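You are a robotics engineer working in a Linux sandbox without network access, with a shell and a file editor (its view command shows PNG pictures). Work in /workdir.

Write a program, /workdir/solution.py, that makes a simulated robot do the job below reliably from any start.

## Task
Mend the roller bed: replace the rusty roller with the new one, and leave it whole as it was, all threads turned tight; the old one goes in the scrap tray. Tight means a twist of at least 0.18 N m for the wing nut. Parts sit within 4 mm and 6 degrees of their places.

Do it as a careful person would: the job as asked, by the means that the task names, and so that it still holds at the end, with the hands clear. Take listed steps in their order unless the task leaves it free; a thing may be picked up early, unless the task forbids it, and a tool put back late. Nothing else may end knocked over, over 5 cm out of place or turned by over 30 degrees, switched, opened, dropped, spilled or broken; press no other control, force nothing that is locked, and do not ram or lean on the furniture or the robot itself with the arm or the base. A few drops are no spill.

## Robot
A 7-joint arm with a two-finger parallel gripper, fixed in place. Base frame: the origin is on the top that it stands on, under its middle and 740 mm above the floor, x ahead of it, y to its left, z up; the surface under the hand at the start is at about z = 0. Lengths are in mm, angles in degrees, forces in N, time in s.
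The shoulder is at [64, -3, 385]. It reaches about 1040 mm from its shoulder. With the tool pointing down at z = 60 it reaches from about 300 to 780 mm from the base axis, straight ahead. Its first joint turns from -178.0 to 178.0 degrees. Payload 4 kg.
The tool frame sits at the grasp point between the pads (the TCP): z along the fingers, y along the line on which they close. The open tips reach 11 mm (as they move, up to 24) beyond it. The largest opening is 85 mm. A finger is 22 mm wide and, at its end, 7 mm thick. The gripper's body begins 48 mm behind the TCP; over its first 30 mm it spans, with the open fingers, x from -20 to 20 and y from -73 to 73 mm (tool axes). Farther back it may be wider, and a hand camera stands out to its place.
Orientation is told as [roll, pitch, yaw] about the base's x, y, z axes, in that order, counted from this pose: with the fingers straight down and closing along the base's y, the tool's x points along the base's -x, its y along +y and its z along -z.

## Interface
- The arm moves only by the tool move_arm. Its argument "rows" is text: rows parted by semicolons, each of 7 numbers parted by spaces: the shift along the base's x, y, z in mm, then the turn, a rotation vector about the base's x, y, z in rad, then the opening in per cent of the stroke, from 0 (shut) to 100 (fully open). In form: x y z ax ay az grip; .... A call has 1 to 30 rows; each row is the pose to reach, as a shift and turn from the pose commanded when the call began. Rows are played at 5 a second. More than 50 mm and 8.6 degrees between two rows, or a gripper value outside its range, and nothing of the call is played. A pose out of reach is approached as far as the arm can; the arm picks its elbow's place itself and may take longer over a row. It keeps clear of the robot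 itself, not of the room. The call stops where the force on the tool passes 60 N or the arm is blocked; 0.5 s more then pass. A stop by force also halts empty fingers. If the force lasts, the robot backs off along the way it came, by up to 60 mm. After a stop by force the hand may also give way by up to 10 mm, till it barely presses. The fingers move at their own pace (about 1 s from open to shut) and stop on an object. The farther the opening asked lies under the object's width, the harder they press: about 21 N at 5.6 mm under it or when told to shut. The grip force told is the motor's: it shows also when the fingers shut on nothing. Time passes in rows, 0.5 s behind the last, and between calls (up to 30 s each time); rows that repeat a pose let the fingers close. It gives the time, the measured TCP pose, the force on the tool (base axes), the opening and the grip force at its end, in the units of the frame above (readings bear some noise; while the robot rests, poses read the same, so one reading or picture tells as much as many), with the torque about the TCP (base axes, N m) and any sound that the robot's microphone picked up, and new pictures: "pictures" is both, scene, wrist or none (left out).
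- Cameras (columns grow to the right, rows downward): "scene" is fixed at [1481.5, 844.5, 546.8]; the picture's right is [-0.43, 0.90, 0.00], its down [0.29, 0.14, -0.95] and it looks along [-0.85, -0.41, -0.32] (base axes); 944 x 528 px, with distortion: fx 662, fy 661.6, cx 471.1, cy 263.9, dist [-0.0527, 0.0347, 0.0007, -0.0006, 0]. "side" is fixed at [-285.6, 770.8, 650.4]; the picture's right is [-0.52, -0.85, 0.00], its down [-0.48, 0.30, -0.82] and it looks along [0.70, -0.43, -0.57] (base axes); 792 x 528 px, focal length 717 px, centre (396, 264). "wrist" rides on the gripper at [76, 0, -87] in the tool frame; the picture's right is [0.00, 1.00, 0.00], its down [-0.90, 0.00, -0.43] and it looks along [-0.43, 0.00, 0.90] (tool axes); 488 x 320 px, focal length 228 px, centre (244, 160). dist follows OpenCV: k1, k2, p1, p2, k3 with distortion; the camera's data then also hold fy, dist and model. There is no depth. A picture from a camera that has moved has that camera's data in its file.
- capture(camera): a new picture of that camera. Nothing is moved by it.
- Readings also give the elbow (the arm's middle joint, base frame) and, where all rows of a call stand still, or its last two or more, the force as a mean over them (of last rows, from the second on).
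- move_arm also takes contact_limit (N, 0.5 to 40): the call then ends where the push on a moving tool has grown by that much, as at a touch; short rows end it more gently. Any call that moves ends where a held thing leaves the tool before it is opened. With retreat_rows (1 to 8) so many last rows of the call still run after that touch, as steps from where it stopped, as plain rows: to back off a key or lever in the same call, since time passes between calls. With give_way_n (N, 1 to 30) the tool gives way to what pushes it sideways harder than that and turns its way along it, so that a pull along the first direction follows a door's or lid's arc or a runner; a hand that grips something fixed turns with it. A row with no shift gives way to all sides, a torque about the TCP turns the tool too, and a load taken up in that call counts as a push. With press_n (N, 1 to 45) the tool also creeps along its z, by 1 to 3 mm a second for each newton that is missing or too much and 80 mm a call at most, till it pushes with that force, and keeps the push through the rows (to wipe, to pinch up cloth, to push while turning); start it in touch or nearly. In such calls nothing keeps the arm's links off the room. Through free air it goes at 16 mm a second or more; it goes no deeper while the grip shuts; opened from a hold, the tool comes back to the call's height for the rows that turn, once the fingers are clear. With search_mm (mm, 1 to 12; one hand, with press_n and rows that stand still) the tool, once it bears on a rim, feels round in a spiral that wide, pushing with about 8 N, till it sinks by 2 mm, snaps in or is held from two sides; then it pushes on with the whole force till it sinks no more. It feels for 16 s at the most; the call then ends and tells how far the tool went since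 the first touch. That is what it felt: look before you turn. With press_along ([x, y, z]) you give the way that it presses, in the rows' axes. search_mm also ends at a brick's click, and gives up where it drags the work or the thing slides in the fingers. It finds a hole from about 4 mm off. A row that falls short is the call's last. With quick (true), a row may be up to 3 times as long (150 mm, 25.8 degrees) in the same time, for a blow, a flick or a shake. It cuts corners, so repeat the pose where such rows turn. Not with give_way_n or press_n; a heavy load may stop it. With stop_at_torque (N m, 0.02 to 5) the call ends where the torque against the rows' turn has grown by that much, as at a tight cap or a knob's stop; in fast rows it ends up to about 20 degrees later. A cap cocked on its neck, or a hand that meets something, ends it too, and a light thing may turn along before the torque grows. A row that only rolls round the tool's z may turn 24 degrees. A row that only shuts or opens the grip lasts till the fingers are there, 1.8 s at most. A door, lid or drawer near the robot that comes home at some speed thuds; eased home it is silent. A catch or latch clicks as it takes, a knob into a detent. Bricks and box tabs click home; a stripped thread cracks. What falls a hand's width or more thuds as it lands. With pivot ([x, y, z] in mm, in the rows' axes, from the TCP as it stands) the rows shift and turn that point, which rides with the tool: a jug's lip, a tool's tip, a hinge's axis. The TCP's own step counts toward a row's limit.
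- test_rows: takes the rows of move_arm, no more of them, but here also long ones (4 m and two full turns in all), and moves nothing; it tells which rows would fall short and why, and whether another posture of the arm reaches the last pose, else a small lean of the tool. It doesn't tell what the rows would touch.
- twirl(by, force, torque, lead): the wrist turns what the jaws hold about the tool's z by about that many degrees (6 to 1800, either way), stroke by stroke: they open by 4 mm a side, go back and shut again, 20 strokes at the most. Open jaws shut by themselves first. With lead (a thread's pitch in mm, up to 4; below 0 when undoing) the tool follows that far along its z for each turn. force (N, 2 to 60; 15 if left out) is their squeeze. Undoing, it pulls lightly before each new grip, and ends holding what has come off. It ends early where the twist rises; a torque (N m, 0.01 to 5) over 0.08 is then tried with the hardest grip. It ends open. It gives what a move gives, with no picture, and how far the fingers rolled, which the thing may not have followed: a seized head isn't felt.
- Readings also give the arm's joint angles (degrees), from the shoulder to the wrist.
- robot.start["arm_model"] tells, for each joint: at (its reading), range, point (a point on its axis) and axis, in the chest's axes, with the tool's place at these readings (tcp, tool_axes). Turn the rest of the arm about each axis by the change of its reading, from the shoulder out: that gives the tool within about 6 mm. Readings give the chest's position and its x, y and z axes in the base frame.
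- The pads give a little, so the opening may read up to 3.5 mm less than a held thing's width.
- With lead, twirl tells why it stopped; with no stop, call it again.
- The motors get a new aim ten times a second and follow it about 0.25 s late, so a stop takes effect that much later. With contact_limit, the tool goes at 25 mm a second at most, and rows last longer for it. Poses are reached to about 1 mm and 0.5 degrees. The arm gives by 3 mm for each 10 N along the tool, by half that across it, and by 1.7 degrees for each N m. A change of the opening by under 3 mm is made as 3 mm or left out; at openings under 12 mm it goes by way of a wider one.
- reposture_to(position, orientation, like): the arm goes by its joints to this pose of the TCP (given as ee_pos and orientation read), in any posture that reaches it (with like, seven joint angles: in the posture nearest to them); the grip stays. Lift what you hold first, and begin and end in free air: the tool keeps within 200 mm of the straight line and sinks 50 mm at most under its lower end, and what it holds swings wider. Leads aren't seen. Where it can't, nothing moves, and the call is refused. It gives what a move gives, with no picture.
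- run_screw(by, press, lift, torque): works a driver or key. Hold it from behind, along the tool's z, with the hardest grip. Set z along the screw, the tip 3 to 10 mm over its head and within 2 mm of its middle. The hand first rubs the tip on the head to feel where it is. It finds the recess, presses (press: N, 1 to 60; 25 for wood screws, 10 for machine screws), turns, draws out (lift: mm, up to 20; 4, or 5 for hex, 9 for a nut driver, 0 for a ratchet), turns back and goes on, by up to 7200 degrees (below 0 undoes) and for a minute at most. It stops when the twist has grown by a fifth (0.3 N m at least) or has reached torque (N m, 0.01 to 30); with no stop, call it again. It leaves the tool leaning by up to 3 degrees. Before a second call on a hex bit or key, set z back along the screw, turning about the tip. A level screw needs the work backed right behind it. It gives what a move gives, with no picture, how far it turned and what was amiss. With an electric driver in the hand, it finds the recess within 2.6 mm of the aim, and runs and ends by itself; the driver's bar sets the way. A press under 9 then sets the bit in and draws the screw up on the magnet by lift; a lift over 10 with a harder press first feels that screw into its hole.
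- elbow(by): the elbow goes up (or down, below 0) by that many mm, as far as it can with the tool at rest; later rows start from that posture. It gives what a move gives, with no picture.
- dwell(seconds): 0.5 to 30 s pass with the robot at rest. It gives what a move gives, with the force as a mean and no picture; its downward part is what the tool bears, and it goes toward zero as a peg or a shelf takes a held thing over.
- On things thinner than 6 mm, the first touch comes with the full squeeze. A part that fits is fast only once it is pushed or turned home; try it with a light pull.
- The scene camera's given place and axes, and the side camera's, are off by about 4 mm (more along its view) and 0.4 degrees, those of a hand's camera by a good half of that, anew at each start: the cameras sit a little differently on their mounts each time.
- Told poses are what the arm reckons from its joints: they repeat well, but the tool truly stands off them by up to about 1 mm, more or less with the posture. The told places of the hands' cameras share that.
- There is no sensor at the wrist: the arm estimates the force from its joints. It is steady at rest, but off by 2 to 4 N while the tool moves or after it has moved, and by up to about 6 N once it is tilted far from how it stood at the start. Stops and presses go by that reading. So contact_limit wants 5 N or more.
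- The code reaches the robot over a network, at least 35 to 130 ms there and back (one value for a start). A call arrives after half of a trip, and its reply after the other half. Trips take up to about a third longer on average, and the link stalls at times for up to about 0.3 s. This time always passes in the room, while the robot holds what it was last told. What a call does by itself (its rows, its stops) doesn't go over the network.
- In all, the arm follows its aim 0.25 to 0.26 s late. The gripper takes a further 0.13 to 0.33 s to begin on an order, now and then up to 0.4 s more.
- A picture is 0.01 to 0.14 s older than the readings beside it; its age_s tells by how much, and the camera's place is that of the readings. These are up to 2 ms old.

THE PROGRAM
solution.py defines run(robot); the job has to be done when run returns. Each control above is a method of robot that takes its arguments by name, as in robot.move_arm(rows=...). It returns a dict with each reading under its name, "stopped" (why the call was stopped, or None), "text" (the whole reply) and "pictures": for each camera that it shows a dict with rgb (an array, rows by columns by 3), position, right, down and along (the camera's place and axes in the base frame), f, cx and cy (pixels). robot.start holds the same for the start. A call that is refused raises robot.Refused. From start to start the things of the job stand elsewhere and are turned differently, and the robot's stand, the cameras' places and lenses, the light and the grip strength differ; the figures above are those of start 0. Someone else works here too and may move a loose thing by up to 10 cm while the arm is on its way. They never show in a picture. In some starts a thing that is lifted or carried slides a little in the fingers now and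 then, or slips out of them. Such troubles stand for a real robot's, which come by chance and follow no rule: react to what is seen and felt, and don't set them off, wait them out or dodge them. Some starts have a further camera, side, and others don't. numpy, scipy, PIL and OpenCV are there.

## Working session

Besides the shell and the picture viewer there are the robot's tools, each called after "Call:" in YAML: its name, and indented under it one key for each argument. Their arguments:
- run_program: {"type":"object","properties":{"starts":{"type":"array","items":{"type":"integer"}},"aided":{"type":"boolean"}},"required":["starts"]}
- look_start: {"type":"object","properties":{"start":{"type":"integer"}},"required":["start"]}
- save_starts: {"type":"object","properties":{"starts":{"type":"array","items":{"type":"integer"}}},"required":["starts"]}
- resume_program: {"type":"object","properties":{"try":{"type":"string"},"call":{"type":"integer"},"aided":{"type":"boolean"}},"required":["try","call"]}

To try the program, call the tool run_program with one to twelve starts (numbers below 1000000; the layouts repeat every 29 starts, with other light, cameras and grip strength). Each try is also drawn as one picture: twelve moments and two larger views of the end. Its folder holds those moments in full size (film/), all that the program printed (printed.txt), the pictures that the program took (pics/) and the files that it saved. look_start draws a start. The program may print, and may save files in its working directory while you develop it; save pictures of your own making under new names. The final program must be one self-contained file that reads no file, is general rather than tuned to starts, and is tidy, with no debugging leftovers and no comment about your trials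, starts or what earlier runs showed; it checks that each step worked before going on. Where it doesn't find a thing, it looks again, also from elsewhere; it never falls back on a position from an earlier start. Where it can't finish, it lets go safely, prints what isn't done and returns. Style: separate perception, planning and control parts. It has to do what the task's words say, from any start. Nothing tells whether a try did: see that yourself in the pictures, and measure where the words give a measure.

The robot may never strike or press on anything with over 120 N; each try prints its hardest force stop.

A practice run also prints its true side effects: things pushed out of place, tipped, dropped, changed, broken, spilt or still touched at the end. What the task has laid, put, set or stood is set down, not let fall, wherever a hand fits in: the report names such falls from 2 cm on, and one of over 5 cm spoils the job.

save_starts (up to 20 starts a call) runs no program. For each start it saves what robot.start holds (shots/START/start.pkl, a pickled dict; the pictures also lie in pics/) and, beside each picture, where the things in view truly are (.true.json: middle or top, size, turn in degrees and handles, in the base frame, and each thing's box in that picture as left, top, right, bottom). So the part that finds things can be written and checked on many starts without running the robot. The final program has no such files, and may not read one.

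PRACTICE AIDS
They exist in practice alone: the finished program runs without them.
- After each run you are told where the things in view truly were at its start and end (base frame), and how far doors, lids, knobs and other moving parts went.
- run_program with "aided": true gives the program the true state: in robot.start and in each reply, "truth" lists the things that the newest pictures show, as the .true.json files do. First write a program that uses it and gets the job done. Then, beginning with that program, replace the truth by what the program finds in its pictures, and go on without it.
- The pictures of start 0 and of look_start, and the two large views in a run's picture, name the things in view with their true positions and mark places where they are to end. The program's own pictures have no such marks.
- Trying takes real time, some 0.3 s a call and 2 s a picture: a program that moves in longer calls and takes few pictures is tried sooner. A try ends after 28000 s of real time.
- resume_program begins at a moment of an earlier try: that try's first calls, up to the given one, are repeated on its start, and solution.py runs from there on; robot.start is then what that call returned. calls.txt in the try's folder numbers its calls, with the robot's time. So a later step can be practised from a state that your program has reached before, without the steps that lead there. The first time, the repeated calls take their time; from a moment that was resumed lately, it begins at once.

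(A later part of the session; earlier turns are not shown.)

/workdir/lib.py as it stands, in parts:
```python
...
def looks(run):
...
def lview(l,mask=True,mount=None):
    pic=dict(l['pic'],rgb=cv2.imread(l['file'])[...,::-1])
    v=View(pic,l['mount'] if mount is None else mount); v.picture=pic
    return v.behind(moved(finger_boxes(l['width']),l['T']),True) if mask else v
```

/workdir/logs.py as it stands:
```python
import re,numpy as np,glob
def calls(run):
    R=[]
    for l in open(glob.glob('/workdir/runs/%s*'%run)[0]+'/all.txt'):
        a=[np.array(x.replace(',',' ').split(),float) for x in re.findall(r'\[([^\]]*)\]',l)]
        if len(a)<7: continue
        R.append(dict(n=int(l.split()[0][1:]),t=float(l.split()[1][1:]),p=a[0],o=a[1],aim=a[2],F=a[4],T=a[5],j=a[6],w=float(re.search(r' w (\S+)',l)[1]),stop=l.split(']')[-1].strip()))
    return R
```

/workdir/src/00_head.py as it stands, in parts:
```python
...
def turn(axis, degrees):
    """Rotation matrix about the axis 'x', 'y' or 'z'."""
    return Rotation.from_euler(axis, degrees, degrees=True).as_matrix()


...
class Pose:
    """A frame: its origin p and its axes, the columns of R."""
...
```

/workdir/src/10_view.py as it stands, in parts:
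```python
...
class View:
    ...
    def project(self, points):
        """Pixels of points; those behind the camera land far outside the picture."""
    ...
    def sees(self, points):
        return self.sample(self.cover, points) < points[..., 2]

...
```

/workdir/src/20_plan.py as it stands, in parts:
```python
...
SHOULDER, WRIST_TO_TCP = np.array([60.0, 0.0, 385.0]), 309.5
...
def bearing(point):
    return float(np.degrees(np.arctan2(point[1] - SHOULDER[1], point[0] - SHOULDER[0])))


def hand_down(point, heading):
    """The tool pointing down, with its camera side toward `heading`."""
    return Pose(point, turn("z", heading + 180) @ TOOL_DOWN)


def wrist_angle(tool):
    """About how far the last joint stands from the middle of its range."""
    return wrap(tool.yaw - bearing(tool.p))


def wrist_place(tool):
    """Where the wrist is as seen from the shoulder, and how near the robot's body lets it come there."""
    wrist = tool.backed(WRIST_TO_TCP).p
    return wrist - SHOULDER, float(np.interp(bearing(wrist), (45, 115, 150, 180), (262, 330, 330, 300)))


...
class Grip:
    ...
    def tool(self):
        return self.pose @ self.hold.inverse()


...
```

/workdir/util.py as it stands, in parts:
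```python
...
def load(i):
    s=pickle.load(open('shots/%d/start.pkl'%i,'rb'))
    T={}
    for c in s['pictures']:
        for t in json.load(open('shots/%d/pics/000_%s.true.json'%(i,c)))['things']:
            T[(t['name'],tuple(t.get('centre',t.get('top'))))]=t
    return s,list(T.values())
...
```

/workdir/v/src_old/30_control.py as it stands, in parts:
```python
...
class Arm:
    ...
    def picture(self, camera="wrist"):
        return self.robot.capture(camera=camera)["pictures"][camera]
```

```bash
cd /workdir; awk '/> locate/{f=1} f' runs/034_start35/log.txt | cut -c1-200 | head -70; python3 - <<'E'
from lib import *
for r in ('034_start33','034_start34','034_start35'):
    L=looks(r); last=None
    for k,l in L.items():
        t=[t for t in (l['truth'] or []) if t['name']=='wing nut' and t['centre'][2]<100]
        s=t and (t[0]['centre'],t[0]['yaw'],t[0]['tilt'])
        if s and s!=last: print(r,k,s); last=s
E
```

```text
> locate wing nut #136
  = TOPPLED [350.2 266.5  -0.2][   0.     0.  -158.3] ERR [ 0.6 -0.2 -0.2] yaw -0.3 tilt 118
> stand_up wing nut #150
  > take wing nut #150
    > draw_free wing nut #150
      still_there #159 True q0.75 [350.2 266.4  -0.1][   0.     0.  -157.6] ERR [ 0.6 -0.2 -0.2] yaw 0.4 tilt 118
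      still_there #162 True q0.59 [350.2 266.4  -0.1][   0.     0.  -157.6] ERR [ 0.6 -0.2 -0.2] yaw 0.4 tilt 118
      ! Lost('the wing nut is not where it should be')
    ! Lost('the wing nut is not where it should be')
  ! Lost('the wing nut is not where it should be')
> back_off  #166
> locate wing nut #168
  = TOPPLED [354.6 232.4   0.3][  0.   0. 166.] ERR [1.2 0.6 0.3] yaw 0.0 tilt 118
> stand_up wing nut #181
  > take wing nut #181
    still_there #185 True q0.87 [354.5 231.6   0.4][  0.    0.  166.5] ERR [ 1.1 -0.2  0.3] yaw 0.5 tilt 118
    still_there #188 True q0.65 [354.5 231.8   0.4][  0.    0.  165.8] ERR [ 1.  -0.1  0.3] yaw -0.2 tilt 118
    inspect #190 False q0.00 [ 7.3 -0.2 22.9][-15.3   0.3 179. ] ERR [ 0.  -0.1  0.3] yaw -1.1 tilt 118
    > lift  #190
      inspect #192 False q0.00 [ 7.3 -0.2 22.9][-15.3   0.3 179. ] ERR [0.1 0.5 0.2] yaw -1.2 tilt 118
  > locate wing nut #200
    = TOPPLED [253.7 147.9  -0. ][   0.    0. -172.] ERR [ 0.3  0.4 -0. ] yaw 0.0 tilt 90
> stand_up wing nut #217
  > take wing nut #217
    still_there #221 True q0.61 [253.4 147.5   0. ][   0.     0.  -172.8] ERR [ 0. -0.  0.] yaw -0.8 tilt 90
    still_there #224 True q0.49 [253.4 147.5   0. ][   0.     0.  -172.8] ERR [ 0. -0.  0.] yaw -0.8 tilt 90
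    inspect #226 False q0.00 [ 7.7 -0.4 23.2][-15.7  -0.  179.3] ERR [ 0. -0.  0.] yaw -0.8 tilt 91
    > lift  #226
      inspect #228 False q0.00 [ 7.7 -0.4 23.2][-15.7  -0.  179.3] ERR [ 0.7 -0.1 -0.1] yaw -0.8 tilt 91
  > park  #229
    inspect #232 False q0.00 [ 7.7 -0.4 23.2][-15.7  -0.  179.3] ERR [ 0.4  0.5 -0.5] yaw -1.8 tilt 90
    #234 t472 [262.  169.   24.3] F [2.1, -0.7, 0.8] Tz 0.03 w 39.1 stopped in row 2: the force on the tool changed by as much as was asked; the commanded pose now lies on the ro 
    inspect #235 False q0.00 [ 7.7 -0.4 23.2][-15.7  -0.  179.3] ERR [0.5 0.7 0.1] yaw -1.8 tilt 90
    > let_go  #235
> stand_up wing nut #237
  > take wing nut #237
    still_there #241 True q0.61 [265.6 170.9   0.1][   0.    0. -142.] ERR [1.5 0.2 0.1] yaw -1.0 tilt 90
    still_there #244 True q0.57 [265.6 170.9   0.1][   0.    0. -142.] ERR [1.5 0.2 0.1] yaw -1.0 tilt 90
    inspect #246 False q0.00 [ 3.8 -0.3 23.1][   0.     0.2 -179.8] ERR [0.5 0.2 0.1] yaw -1.0 tilt 89
    > lift  #246
      inspect #248 False q0.00 [ 3.8 -0.3 23.1][   0.     0.2 -179.8] ERR [ 0.2  0.2 -0.6] yaw -1.0 tilt 89
  > park  #249
    inspect #252 False q0.00 [ 3.8 -0.3 23.1][   0.     0.2 -179.8] ERR [-0.   0.5 -0.8] yaw -1.0 tilt 89
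    #254 t495 [262.2 168.6  22.7] F [3.5, -1.0, 1.7] Tz 0.0 w 39.1 stopped in row 2: the force on the tool changed by as much as was asked; the commanded pose now lies on the ro 
    inspect #255 False q0.00 [ 3.8 -0.3 23.1][   0.     0.2 -179.8] ERR [-0.   0.4 -0.4] yaw -1.0 tilt 89
    > let_go  #255
> stand_up wing nut #258
  > take wing nut #258
    still_there #262 True q0.62 [265.7 170.3  -0.1][   0.     0.  -142.5] ERR [ 0.6 -0.5 -0.1] yaw -1.5 tilt 90
    still_there #265 True q0.60 [265.7 170.3  -0.1][   0.     0.  -142.5] ERR [ 0.6 -0.5 -0.1] yaw -1.5 tilt 90
    inspect #267 False q0.00 [ 3.3  0.3 23.5][  0.2   0.  179.8] ERR [ 0.6  0.5 -0.1] yaw -1.5 tilt 90
    > lift  #267
      inspect #269 False q0.00 [ 3.3  0.3 23.5][  0.2   0.  179.8] ERR [ 0.4  0.2 -0.3] yaw -1.5 tilt 90
  > park  #270
    inspect #273 False q0.00 [ 3.3  0.3 23.5][  0.2   0.  179.8] ERR [0.1 0.1 0.2] yaw -1.5 tilt 90
    #275 t523 [262.4 170.2  23.2] F [1.5, 0.1, 1.0] Tz 0.09 w 39.1 stopped in row 2: the force on the tool changed by as much as was asked; the commanded pose now lies on the ro 
    inspect #276 False q0.00 [ 3.3  0.3 23.5][  0.2   0.  179.8] ERR [ 0.1  0.2 -0.3] yaw -1.5 tilt 90
    > let_go  #276
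> stand_up wing nut #279
  > take wing nut #279
    still_there #283 True q0.61 [265.6 171.5  -0. ][   0.     0.  -142.3] ERR [ 0.5 -0.3 -0. ] yaw -1.3 tilt 90
    still_there #286 True q0.61 [265.7 171.5  -0.1][   0.     0.  -141.9] ERR [ 0.6 -0.3 -0.1] yaw -0.9 tilt 90
    inspect #288 False q0.00 [ 4.  -0.1 22.9][   0.     0.3 -179.7] ERR [ 0.6  0.7 -0.1] yaw -0.9 tilt 91
    > lift  #288
      inspect #290 False q0.00 [ 4.  -0.1 22.9][   0.     0.3 -179.7] ERR [ 0.8  0.7 -0.4] yaw -0.9 tilt 91
  > park  #291
    inspect #294 False q0.00 [ 4.  -0.1 22.9][   0.     0.3 -179.7] ERR [ 0.3  0.7 -0.3] yaw -0.9 tilt 91
    #296 t551 [261.8 169.5  22.7] F [0.8, -0.8, 1.9] Tz 0.01 w 39.4 stopped in row 2: the force on the tool changed by as much as was asked; the commanded pose now lies on the ro 
    inspect #297 False q0.00 [ 4.  -0.1 22.9][   0.     0.3 -179.7] ERR [ 0.9  0.1 -0.2] yaw -0.9 tilt 91
    > let_go  #297
034_start33 102 ([657.0, 211.0, 57.0], 157.0, 1)
034_start33 105 ([659.0, 212.0, 11.0], 179.0, 0)
034_start33 116 ([659.0, 210.0, 11.0], 179.0, 0)
034_start33 118 ([659.0, 210.0, 46.0], 179.0, 0)
034_start33 127 ([725.0, 205.0, 11.0], -7.0, 180)
034_start34 103 ([482.0, 359.0, 56.0], 112.0, 0)
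034_start34 106 ([482.0, 359.0, 11.0], 112.0, 0)
034_start34 119 ([482.0, 359.0, 11.0], 120.0, 0)
034_start34 121 ([482.0, 359.0, 46.0], 120.0, 0)
034_start34 130 ([504.0, 375.0, 7.0], 13.0, 118)
034_start34 144 ([503.0, 375.0, 7.0], 14.0, 116)
034_start34 146 ([503.0, 374.0, 42.0], 14.0, 116)
034_start34 159 ([573.0, 492.0, 7.0], -145.0, 118)
034_start34 173 ([572.0, 492.0, 7.0], -144.0, 118)
034_start34 175 ([572.0, 492.0, 39.0], -144.0, 118)
034_start34 191 ([606.0, 495.0, 7.0], 166.0, 118)
034_start34 205 ([605.0, 496.0, 7.0], 166.0, 118)
034_start34 207 ([605.0, 496.0, 41.0], 166.0, 118)
034_start34 218 ([601.0, 496.0, 7.0], 178.0, 118)
034_start34 234 ([600.0, 495.0, 41.0], 178.0, 118)
034_start34 245 ([600.0, 490.0, 8.0], 168.0, 90)
034_start34 259 ([599.0, 490.0, 8.0], 168.0, 90)
034_start34 261 ([599.0, 490.0, 42.0], 168.0, 90)
034_start34 265 ([589.0, 476.0, 53.0], -147.0, 90)
034_start34 268 ([589.0, 476.0, 8.0], -147.0, 90)
034_start34 279 ([588.0, 475.0, 8.0], -146.0, 90)
034_start34 281 ([589.0, 475.0, 43.0], -146.0, 90)
034_start34 299 ([583.0, 452.0, 11.0], 81.0, 0)
034_start35 102 ([385.0, 259.0, 56.0], 135.0, 0)
034_start35 105 ([385.0, 259.0, 11.0], 135.0, 0)
034_start35 121 ([385.0, 260.0, 11.0], 135.0, 0)
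034_start35 123 ([385.0, 259.0, 46.0], 135.0, 0)
034_start35 144 ([353.0, 268.0, 7.0], 112.0, 118)
034_start35 176 ([357.0, 231.0, 7.0], 76.0, 118)
034_start35 190 ([358.0, 231.0, 7.0], 77.0, 118)
034_start35 192 ([357.0, 231.0, 41.0], 77.0, 118)
034_start35 204 ([257.0, 148.0, 8.0], 98.0, 90)
034_start35 226 ([257.0, 148.0, 8.0], 98.0, 91)
034_start35 228 ([256.0, 148.0, 42.0], 98.0, 91)
034_start35 232 ([268.0, 173.0, 54.0], 129.0, 90)
034_start35 235 ([267.0, 173.0, 8.0], 129.0, 90)
034_start35 246 ([268.0, 173.0, 8.0], 129.0, 89)
034_start35 248 ([268.0, 173.0, 43.0], 129.0, 89)
034_start35 252 ([268.0, 173.0, 54.0], 129.0, 89)
034_start35 255 ([268.0, 173.0, 8.0], 129.0, 89)
034_start35 262 ([268.0, 173.0, 8.0], 129.0, 90)
034_start35 267 ([268.0, 172.0, 8.0], 129.0, 90)
034_start35 269 ([268.0, 172.0, 43.0], 129.0, 90)
034_start35 273 ([268.0, 174.0, 53.0], 129.0, 90)
034_start35 276 ([268.0, 174.0, 8.0], 129.0, 90)
034_start35 288 ([268.0, 173.0, 8.0], 129.0, 91)
034_start35 290 ([268.0, 173.0, 43.0], 129.0, 91)
034_start35 294 ([268.0, 173.0, 53.0], 129.0, 91)
034_start35 297 ([267.0, 174.0, 8.0], 129.0, 91)
034_start35 304 ([267.0, 174.0, 8.0], 130.0, 90)
034_start35 309 ([268.0, 173.0, 8.0], 130.0, 90)
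034_start35 311 ([267.0, 173.0, 42.0], 130.0, 90)
034_start35 315 ([268.0, 174.0, 53.0], 130.0, 90)
034_start35 318 ([268.0, 173.0, 8.0], 130.0, 90)
034_start35 330 ([268.0, 173.0, 8.0], 130.0, 88)
034_start35 332 ([268.0, 173.0, 44.0], 130.0, 88)
034_start35 336 ([268.0, 174.0, 53.0], 130.0, 88)
034_start35 339 ([267.0, 174.0, 8.0], 130.0, 88)
034_start35 346 ([267.0, 174.0, 8.0], 129.0, 90)
034_start35 353 ([267.0, 173.0, 43.0], 129.0, 90)
034_start35 357 ([267.0, 174.0, 53.0], 129.0, 90)
034_start35 360 ([267.0, 174.0, 8.0], 129.0, 90)
034_start35 371 ([268.0, 174.0, 8.0], 130.0, 89)
034_start35 373 ([267.0, 174.0, 43.0], 130.0, 89)
034_start35 377 ([268.0, 174.0, 54.0], 130.0, 89)
034_start35 380 ([268.0, 173.0, 8.0], 130.0, 90)
```

```bash
cd /workdir; python3 - <<'E'
from logs import *
np.set_printoptions(precision=0,suppress=True,linewidth=200)
for c in calls('034_start34'):
    if 143<=c['n']<=160 or 280<=c['n']<=306: print(c['n'],c['p'],c['o'],c['j'],c['w'],c['F'],c['stop'][:30])
E
grep -n "SHORT #303" runs/034_start34/log.txt | cut -c200-; python3 -c "
import pickle
s=pickle.load(open('shots/0/start.pkl','rb'));print(s['arm_model'])"
```

```text
143 [505. 368.  23.] [180.  -0. -75.] [  42.   63.    4.   77.   -6.   40. -111.] 39.9 [ 2. -1. -0.] 
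144 [505. 368.  23.] [180.  -0. -75.] [  42.   63.    4.   76.   -6.   40. -111.] 39.9 [ 2. -1. -0.] 
145 [505. 368.  58.] [180.  -0. -75.] [  41.   60.    3.   77.   -4.   44. -112.] 39.9 [ 1.  0. -2.] 
146 [505. 368.  58.] [180.  -0. -75.] [  41.   60.    3.   77.   -4.   44. -112.] 39.9 [ 1.  0. -2.] 
147 [506. 368.  74.] [180.  -0. -75.] [  41.   58.    3.   77.   -4.   45. -112.] 39.9 [ 2. -0. -1.] 
148 [586. 456.  72.] [180. -23.  94.] [ 13.  76. -49.  61.  38.  46.  43.] 39.9 [0. 2. 0.] 
149 [576. 487.  73.] [180. -26. 125.] [ 20.  86. -60.  34.  36.  71.  82.] 39.9 [ 2. -0.  1.] 
150 [576. 487.  73.] [180. -26. 125.] [ 28.  79. -16.  35. -12.  68.  98.] 39.9 [ 1.  0. -0.] 
151 [576. 487.  70.] [180. -26. 125.] [ 28.  79. -16.  35. -12.  68.  98.] 39.9 [2. 1. 0.] 
152 [576. 487.  28.] [180. -26. 125.] [ 28.  83. -16.  33. -11.  66.  99.] 39.9 [-0.  2. -0.] 
153 [576. 487.  27.] [180. -26. 125.] [ 28.  83. -16.  33. -11.  66.  99.] 46.7 [-0.  2. -0.] 
154 [583. 476.  30.] [180. -26. 125.] [ 27.  83. -16.  33. -11.  66. 100.] 46.7 [ 1.  0. -0.] 
155 [583. 476.  75.] [180. -26. 125.] [ 27.  79. -16.  35. -11.  69.  98.] 46.7 [ 2.  0. -1.] 
156 [583. 476.  75.] [180. -26. 125.] [ 27.  79. -16.  35. -11.  69.  98.] 84.7 [ 2.  0. -1.] 
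157 [584. 476. 190.] [180. -26. 125.] [ 27.  70. -17.  33. -11.  78.  94.] 84.7 [ 0. -0. -0.] 
158 [587. 471. 190.] [180.   0. 124.] [41. 70. -3. 26.  3. 84. 82.] 84.7 [ 0. -1. -1.] 
159 [587. 471. 190.] [-180.    0.  124.] [41. 70. -3. 26.  3. 84. 82.] 84.7 [ 0. -1. -1.] 
160 [570. 495. 191.] [180.  -0.  34.] [45. 71.  7. 23. -6. 86. -9.] 84.7 [-0.  0. -1.] 
280 [584. 483.  58.] [-180.    0.  123.] [ 48.  80.  24.  29. -24.  74.  87.] 39.1 [ 0.  0. -1.] 
281 [584. 483.  58.] [-180.    0.  123.] [ 48.  80.  24.  29. -24.  74.  87.] 39.1 [ 0.  1. -1.] 
282 [584. 483.  73.] [-180.    0.  123.] [ 48.  78.  24.  29. -24.  75.  87.] 39.1 [ 1.  0. -1.] 
283 [585. 479.  74.] [180. -16. 112.] [ 41.  73.  17.  44. -36.  64.  91.] 39.1 [ 1. -0.  0.] 
284 [585. 476.  72.] [-180.  -32.  100.] [ 32.  69.   6.  60. -48.  50. 101.] 39.1 [ 0.  1. -1.] 
285 [586. 472.  73.] [180. -48.  89.] [ 19.  70. -12.  76. -69.  35. 127.] 39.1 [-0.  0. -1.] 
286 [586. 469.  73.] [-180.  -60.   80.] [  6.  77. -30.  85. -94.  27. 161.] 39.1 [-0.  0. -0.] 
287 [586. 469.  24.] [-180.  -60.   80.] [  7.  83. -29.  81. -94.  28. 165.] 3.4 [-0. -0. -0.] stopped in row 2: the held thi
288 [586. 469.  23.] [-180.  -60.   80.] [  7.  83. -29.  81. -94.  28. 165.] 16.0 [-0.  0.  0.] 
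289 [579. 431.  46.] [-180.  -60.   80.] [  2.  79. -28.  87. -94.  30. 167.] 16.0 [ 1.  1. -2.] 
290 [579. 431.  46.] [-180.  -60.   80.] [  2.  79. -28.  87. -94.  30. 167.] 85.1 [ 1.  1. -2.] 
291 [579. 430. 158.] [-180.  -60.   80.] [  2.  65. -29.  93. -89.  29. 153.] 85.1 [ 1.  1. -1.] 
292 [580. 431. 185.] [-180.  -60.   80.] [  2.  61. -29.  94. -86.  29. 148.] 85.1 [ 0. -1.  0.] 
293 [576. 436. 186.] [-177.  -50.   61.] [  16.   51.  -18.  101. -119.   20.  154.] 85.1 [-0.  1. -1.] 
294 [573. 442. 186.] [-175.  -40.   44.] [  30.   46.  -10.   99. -133.    5.  144.] 85.1 [ 1. -1. -1.] 
295 [570. 447. 186.] [-174.  -30.   27.] [  34.   47.  -14.   89. -141.  -17.  134.] 85.1 [ 0.  0. -1.] 
296 [565. 452. 185.] [-173.  -20.   10.] [  36.   50.  -14.   77. -153.  -36.  128.] 85.1 [ 2. -0. -0.] 
297 [562. 458. 186.] [-171.  -10.   -7.] [  33.   55.  -22.   67. -154.  -50.  115.] 85.1 [ 1.  1. -0.] 
298 [561. 460. 186.] [-170.   -7.  -11.] [  31.   56.  -27.   64. -152.  -53.  110.] 85.1 [2. 0. 1.] 
299 [561. 459. 186.] [-170.   -7.  -11.] [  30.   56.  -27.   64. -152.  -53.  111.] 85.1 [1. 0. 0.] 
300 [582. 452. 187.] [180.   0. -10.] [  34.   68.  -25.   36. -156.  -80.  121.] 85.1 [ 1.  1. -0.] 
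301 [582. 452. 110.] [180.   0. -10.] [  33.   73.  -29.   39. -151.  -73.  118.] 85.1 [-0.  0. -1.] 
302 [582. 452. 110.] [180.   0. -10.] [  33.   73.  -29.   39. -151.  -72.  118.] 85.1 [-0.  0. -1.] 
303 [581. 452. 110.] [180.  -0.  60.] [ 25.  89. -94.  40. -87. -93. 175.] 85.1 [ 1.  1. -0.] 
304 [581. 452. 110.] [180.  -0.  60.] [ 25.  89. -94.  40. -87. -93. 175.] 27.0 [ 1.  1. -0.] 
305 [581. 452. 110.] [180.  -0.  60.] [ 25.  89. -94.  39. -87. -93. 175.] 27.0 [ 1.  1. -0.] 
306 [582. 450. 143.] [180.  -0.  60.] [ 25.  86. -92.  39. -91. -94. 176.] 27.0 [ 0.  1. -1.] 
per_width: 85.1 | grip_force: 0.0 | joint angles: [25.4, 89.3, -94.1, 39.5, -86.9, -93.1, 175.1] | elbow: [445.0, 169.3, 396.0] | out of reach, approached as far as the arm can: row 11 (row 11: joint 7 at its end (1 is at the shoulder); short by 0.0 mm and 3.0 degrees) | joints allow a turn about
{'at': [53.11, 29.19, 4.81, 79.8, -2.46, 71.12, 131.88], 'range': [[-175.0, 175.0], [-126.0, 126.0], [-175.0, 175.0], [2.0, 145.0], [-175.0, 175.0], [-117.0, 117.0], [-175.0, 175.0]], 'point': [[60.0, 0.0, -128.3], [64.3, -3.2, 0.0], [131.0, 75.0, 183.7], [187.8, 161.3, 367.1], [314.7, 312.3, 299.4], [381.5, 387.0, 265.1], [381.4, 387.0, 97.6]], 'axis': [[0.0, 0.0, 1.0], [-0.7998, 0.6003, 0.0], [-0.2928, -0.3901, -0.873], [-0.753, 0.6567, -0.0409], [-0.6318, -0.7043, 0.3237], [-0.7444, 0.6677, -0.0004], [-0.0001, 0.0004, 1.0]], 'slides': [False, False, False, False, False, False, False], 'tcp': [381.4, 387.0, -44.4], 'tool_axes': [[-1.0, 0.0001, -0.0001], [0.0001, 1.0, -0.0004], [0.0001, -0.0004, -1.0]]}
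```

```bash
cd /workdir
python3 - <<'E'
from lib import *
L=looks('034_start33'); ims=[]
for k,l in L.items():
    if k<120: continue
    v=lview(l); p=np.array([725,205,11.])
    if v.sees(p[None])[0]:
        c=v.project(p).astype(int); im=np.pad(np.asarray(v.picture['rgb'])[...,::-1],((40,40),(40,40),(0,0)))[c[1]+15:c[1]+65,c[0]+15:c[0]+65]
        ims.append(cv2.resize(im,None,fx=5,fy=5,interpolation=cv2.INTER_CUBIC)); print(k,np.linalg.norm(v.camera.p-p).round())
cv2.imwrite('v/a.png',np.hstack(ims[:5]))
E
```

```text
127 288.0
130 257.0
132 251.0
135 421.0
138 202.0
140 203.0
143 422.0
146 291.0
148 273.0
167 970.0
173 966.0
```

View /workdir/v/a.png

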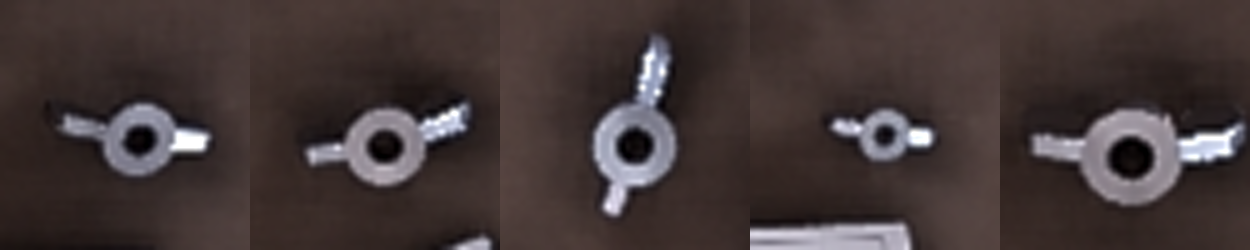

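```bash
cd /workdir; cat > t28.py <<'E'
from lib import *
from logs import calls
np.set_printoptions(precision=0,suppress=True,linewidth=200)
def wj(tool):
    wrist = wrist_place(tool)[0]
    reach = np.linalg.norm(wrist)
    fold = np.arccos(np.clip((reach ** 2 + 314 ** 2 - 420 ** 2) / (2 * reach * 314), -1, 1))
    slope = np.degrees(np.arctan2(np.hypot(*wrist[:2]), -wrist[2]) - fold)
    R = (turn("z", bearing(wrist + SHOULDER)) @ turn("y", -slope) @ hand_down(wrist, 0).R).T @ tool.R
    return np.degrees([np.arctan2(-R[1,2], -R[0,2]), np.arccos(R[2,2]), np.arctan2(-R[2,1], R[2,0])])
for r in ('034_start34','030_start19','029_start18'):
  for c in calls(r):
    T=Pose(c['p'],Rotation.from_euler('xyz',c['o'],degrees=True).as_matrix())
    if abs(c['j'][2])<25 and (T.tilt<150 and c['n']%2 or c['n']%90==5): print(r,c['n'],round(180-T.tilt),c['j'][2],c['j'][4:],wj(T),round(wrist_angle(T)))
E
python3 t28.py
```

```text
034_start34 181 46 -14.0 [-86.  21. 130.] [  95.   30. -129.] 31
034_start34 183 46 -16.0 [-93.  20. 140.] [ 101.   31. -136.] 31
034_start34 185 46 -17.0 [-97.  20. 146.] [ 103.   32. -141.] 32
034_start34 187 46 -16.0 [-91.  20. 137.] [  98.   32. -135.] 32
034_start34 209 36 5.0 [-61.  39. 103.] [  55.   36. -100.] 45
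034_start34 211 36 3.0 [-62.  36. 106.] [  58.   35. -104.] 45
034_start34 213 36 2.0 [-63.  35. 109.] [  60.   34. -107.] 46
034_start34 215 36 4.0 [-61.  38. 105.] [  56.   36. -103.] 46
034_start34 237 36 2.0 [-63.  30. 100.] [ 61.  30. -99.] 37
034_start34 239 36 -0.0 [-66.  28. 105.] [  66.   28. -104.] 37
034_start34 241 36 0.0 [-64.  30. 103.] [  63.   30. -103.] 38
034_start34 243 36 8.0 [-58.  39.  91.] [ 49.  35. -86.] 38
034_start34 275 0 24.0 [-25.  74.  88.] [ -0.  73. -80.] 81
034_start34 285 48 -12.0 [-69.  35. 127.] [  79.   43. -130.] 47
034_start34 293 50 -18.0 [-119.   20.  154.] [ 114.   31. -141.] 21
034_start34 295 30 -14.0 [-141.  -17.  134.] [-6. 15. 19.] -14
030_start19 5 0 -15.0 [11. 92. -5.] [-0. 91. -0.] 0
030_start19 111 62 15.0 [ 28.  61. -86.] [-40.  68.  98.] -15
030_start19 113 62 15.0 [ 28.  60. -86.] [-40.  68.  98.] -15
030_start19 145 34 -17.0 [-44.  22. 166.] [ 62.  33. 177.] 88
030_start19 147 48 -16.0 [-47.  33. 174.] [ 60.  45. 172.] 82
030_start19 153 39 -12.0 [-66.  34. 169.] [  69.   40. -173.] 64
030_start19 185 0 -5.0 [-31.  -8.  25.] [-180.    7. -173.] -7
030_start19 199 44 -15.0 [-64.  40. 162.] [  67.   47. -166.] 58
030_start19 201 60 -15.0 [-42.  59. 164.] [  48.   66. -172.] 78
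030_start19 241 44 -10.0 [-67.  41. 167.] [  69.   46. -170.] 59
030_start19 243 60 -18.0 [-41.  56. 163.] [  49.   65. -173.] 79
030_start19 245 60 -23.0 [-38.  54. 159.] [  48.   65. -173.] 79
030_start19 281 34 -22.0 [-72.  25. 146.] [  76.   35. -151.] 49
030_start19 283 57 -18.0 [-44.  52. 164.] [  52.   61. -174.] 75
030_start19 285 59 -20.0 [-39.  49. 165.] [  51.   61. -179.] 81
030_start19 327 46 -0.0 [-67.  48. 172.] [  67.   48. -172.] 60
030_start19 329 60 -12.0 [-43.  60. 166.] [  48.   66. -172.] 79
030_start19 331 60 -24.0 [-36.  52. 159.] [  48.   64. -174.] 80
030_start19 365 0 22.0 [-21.  25.  16.] [-0. 23.  7.] -7
030_start19 373 55 -24.0 [-45.  47. 161.] [  54.   59. -173.] 72
030_start19 375 60 -22.0 [-38.  49. 163.] [  51.   62. -178.] 80
030_start19 409 34 -20.0 [-71.  26. 145.] [  75.   35. -149.] 49
030_start19 411 57 -17.0 [-44.  53. 163.] [  51.   62. -173.] 75
030_start19 413 59 -19.0 [-39.  49. 165.] [  50.   60. -178.] 81
030_start19 417 38 -17.0 [-72.  31. 158.] [  75.   39. -161.] 55
030_start19 453 44 -22.0 [-65.  35. 164.] [  70.   46. -170.] 59
030_start19 455 60 -22.0 [-39.  54. 161.] [  49.   65. -174.] 80
030_start19 499 55 -22.0 [-46.  46. 162.] [  55.   58. -174.] 71
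030_start19 501 59 -22.0 [-38.  49. 163.] [  50.   61. -178.] 82
029_start18 5 0 -12.0 [ 7. 79. -5.] [ 0. 79.  0.] 0
029_start18 185 0 -18.0 [ 20.  57. -42.] [ 0. 56. 32.] -32
```

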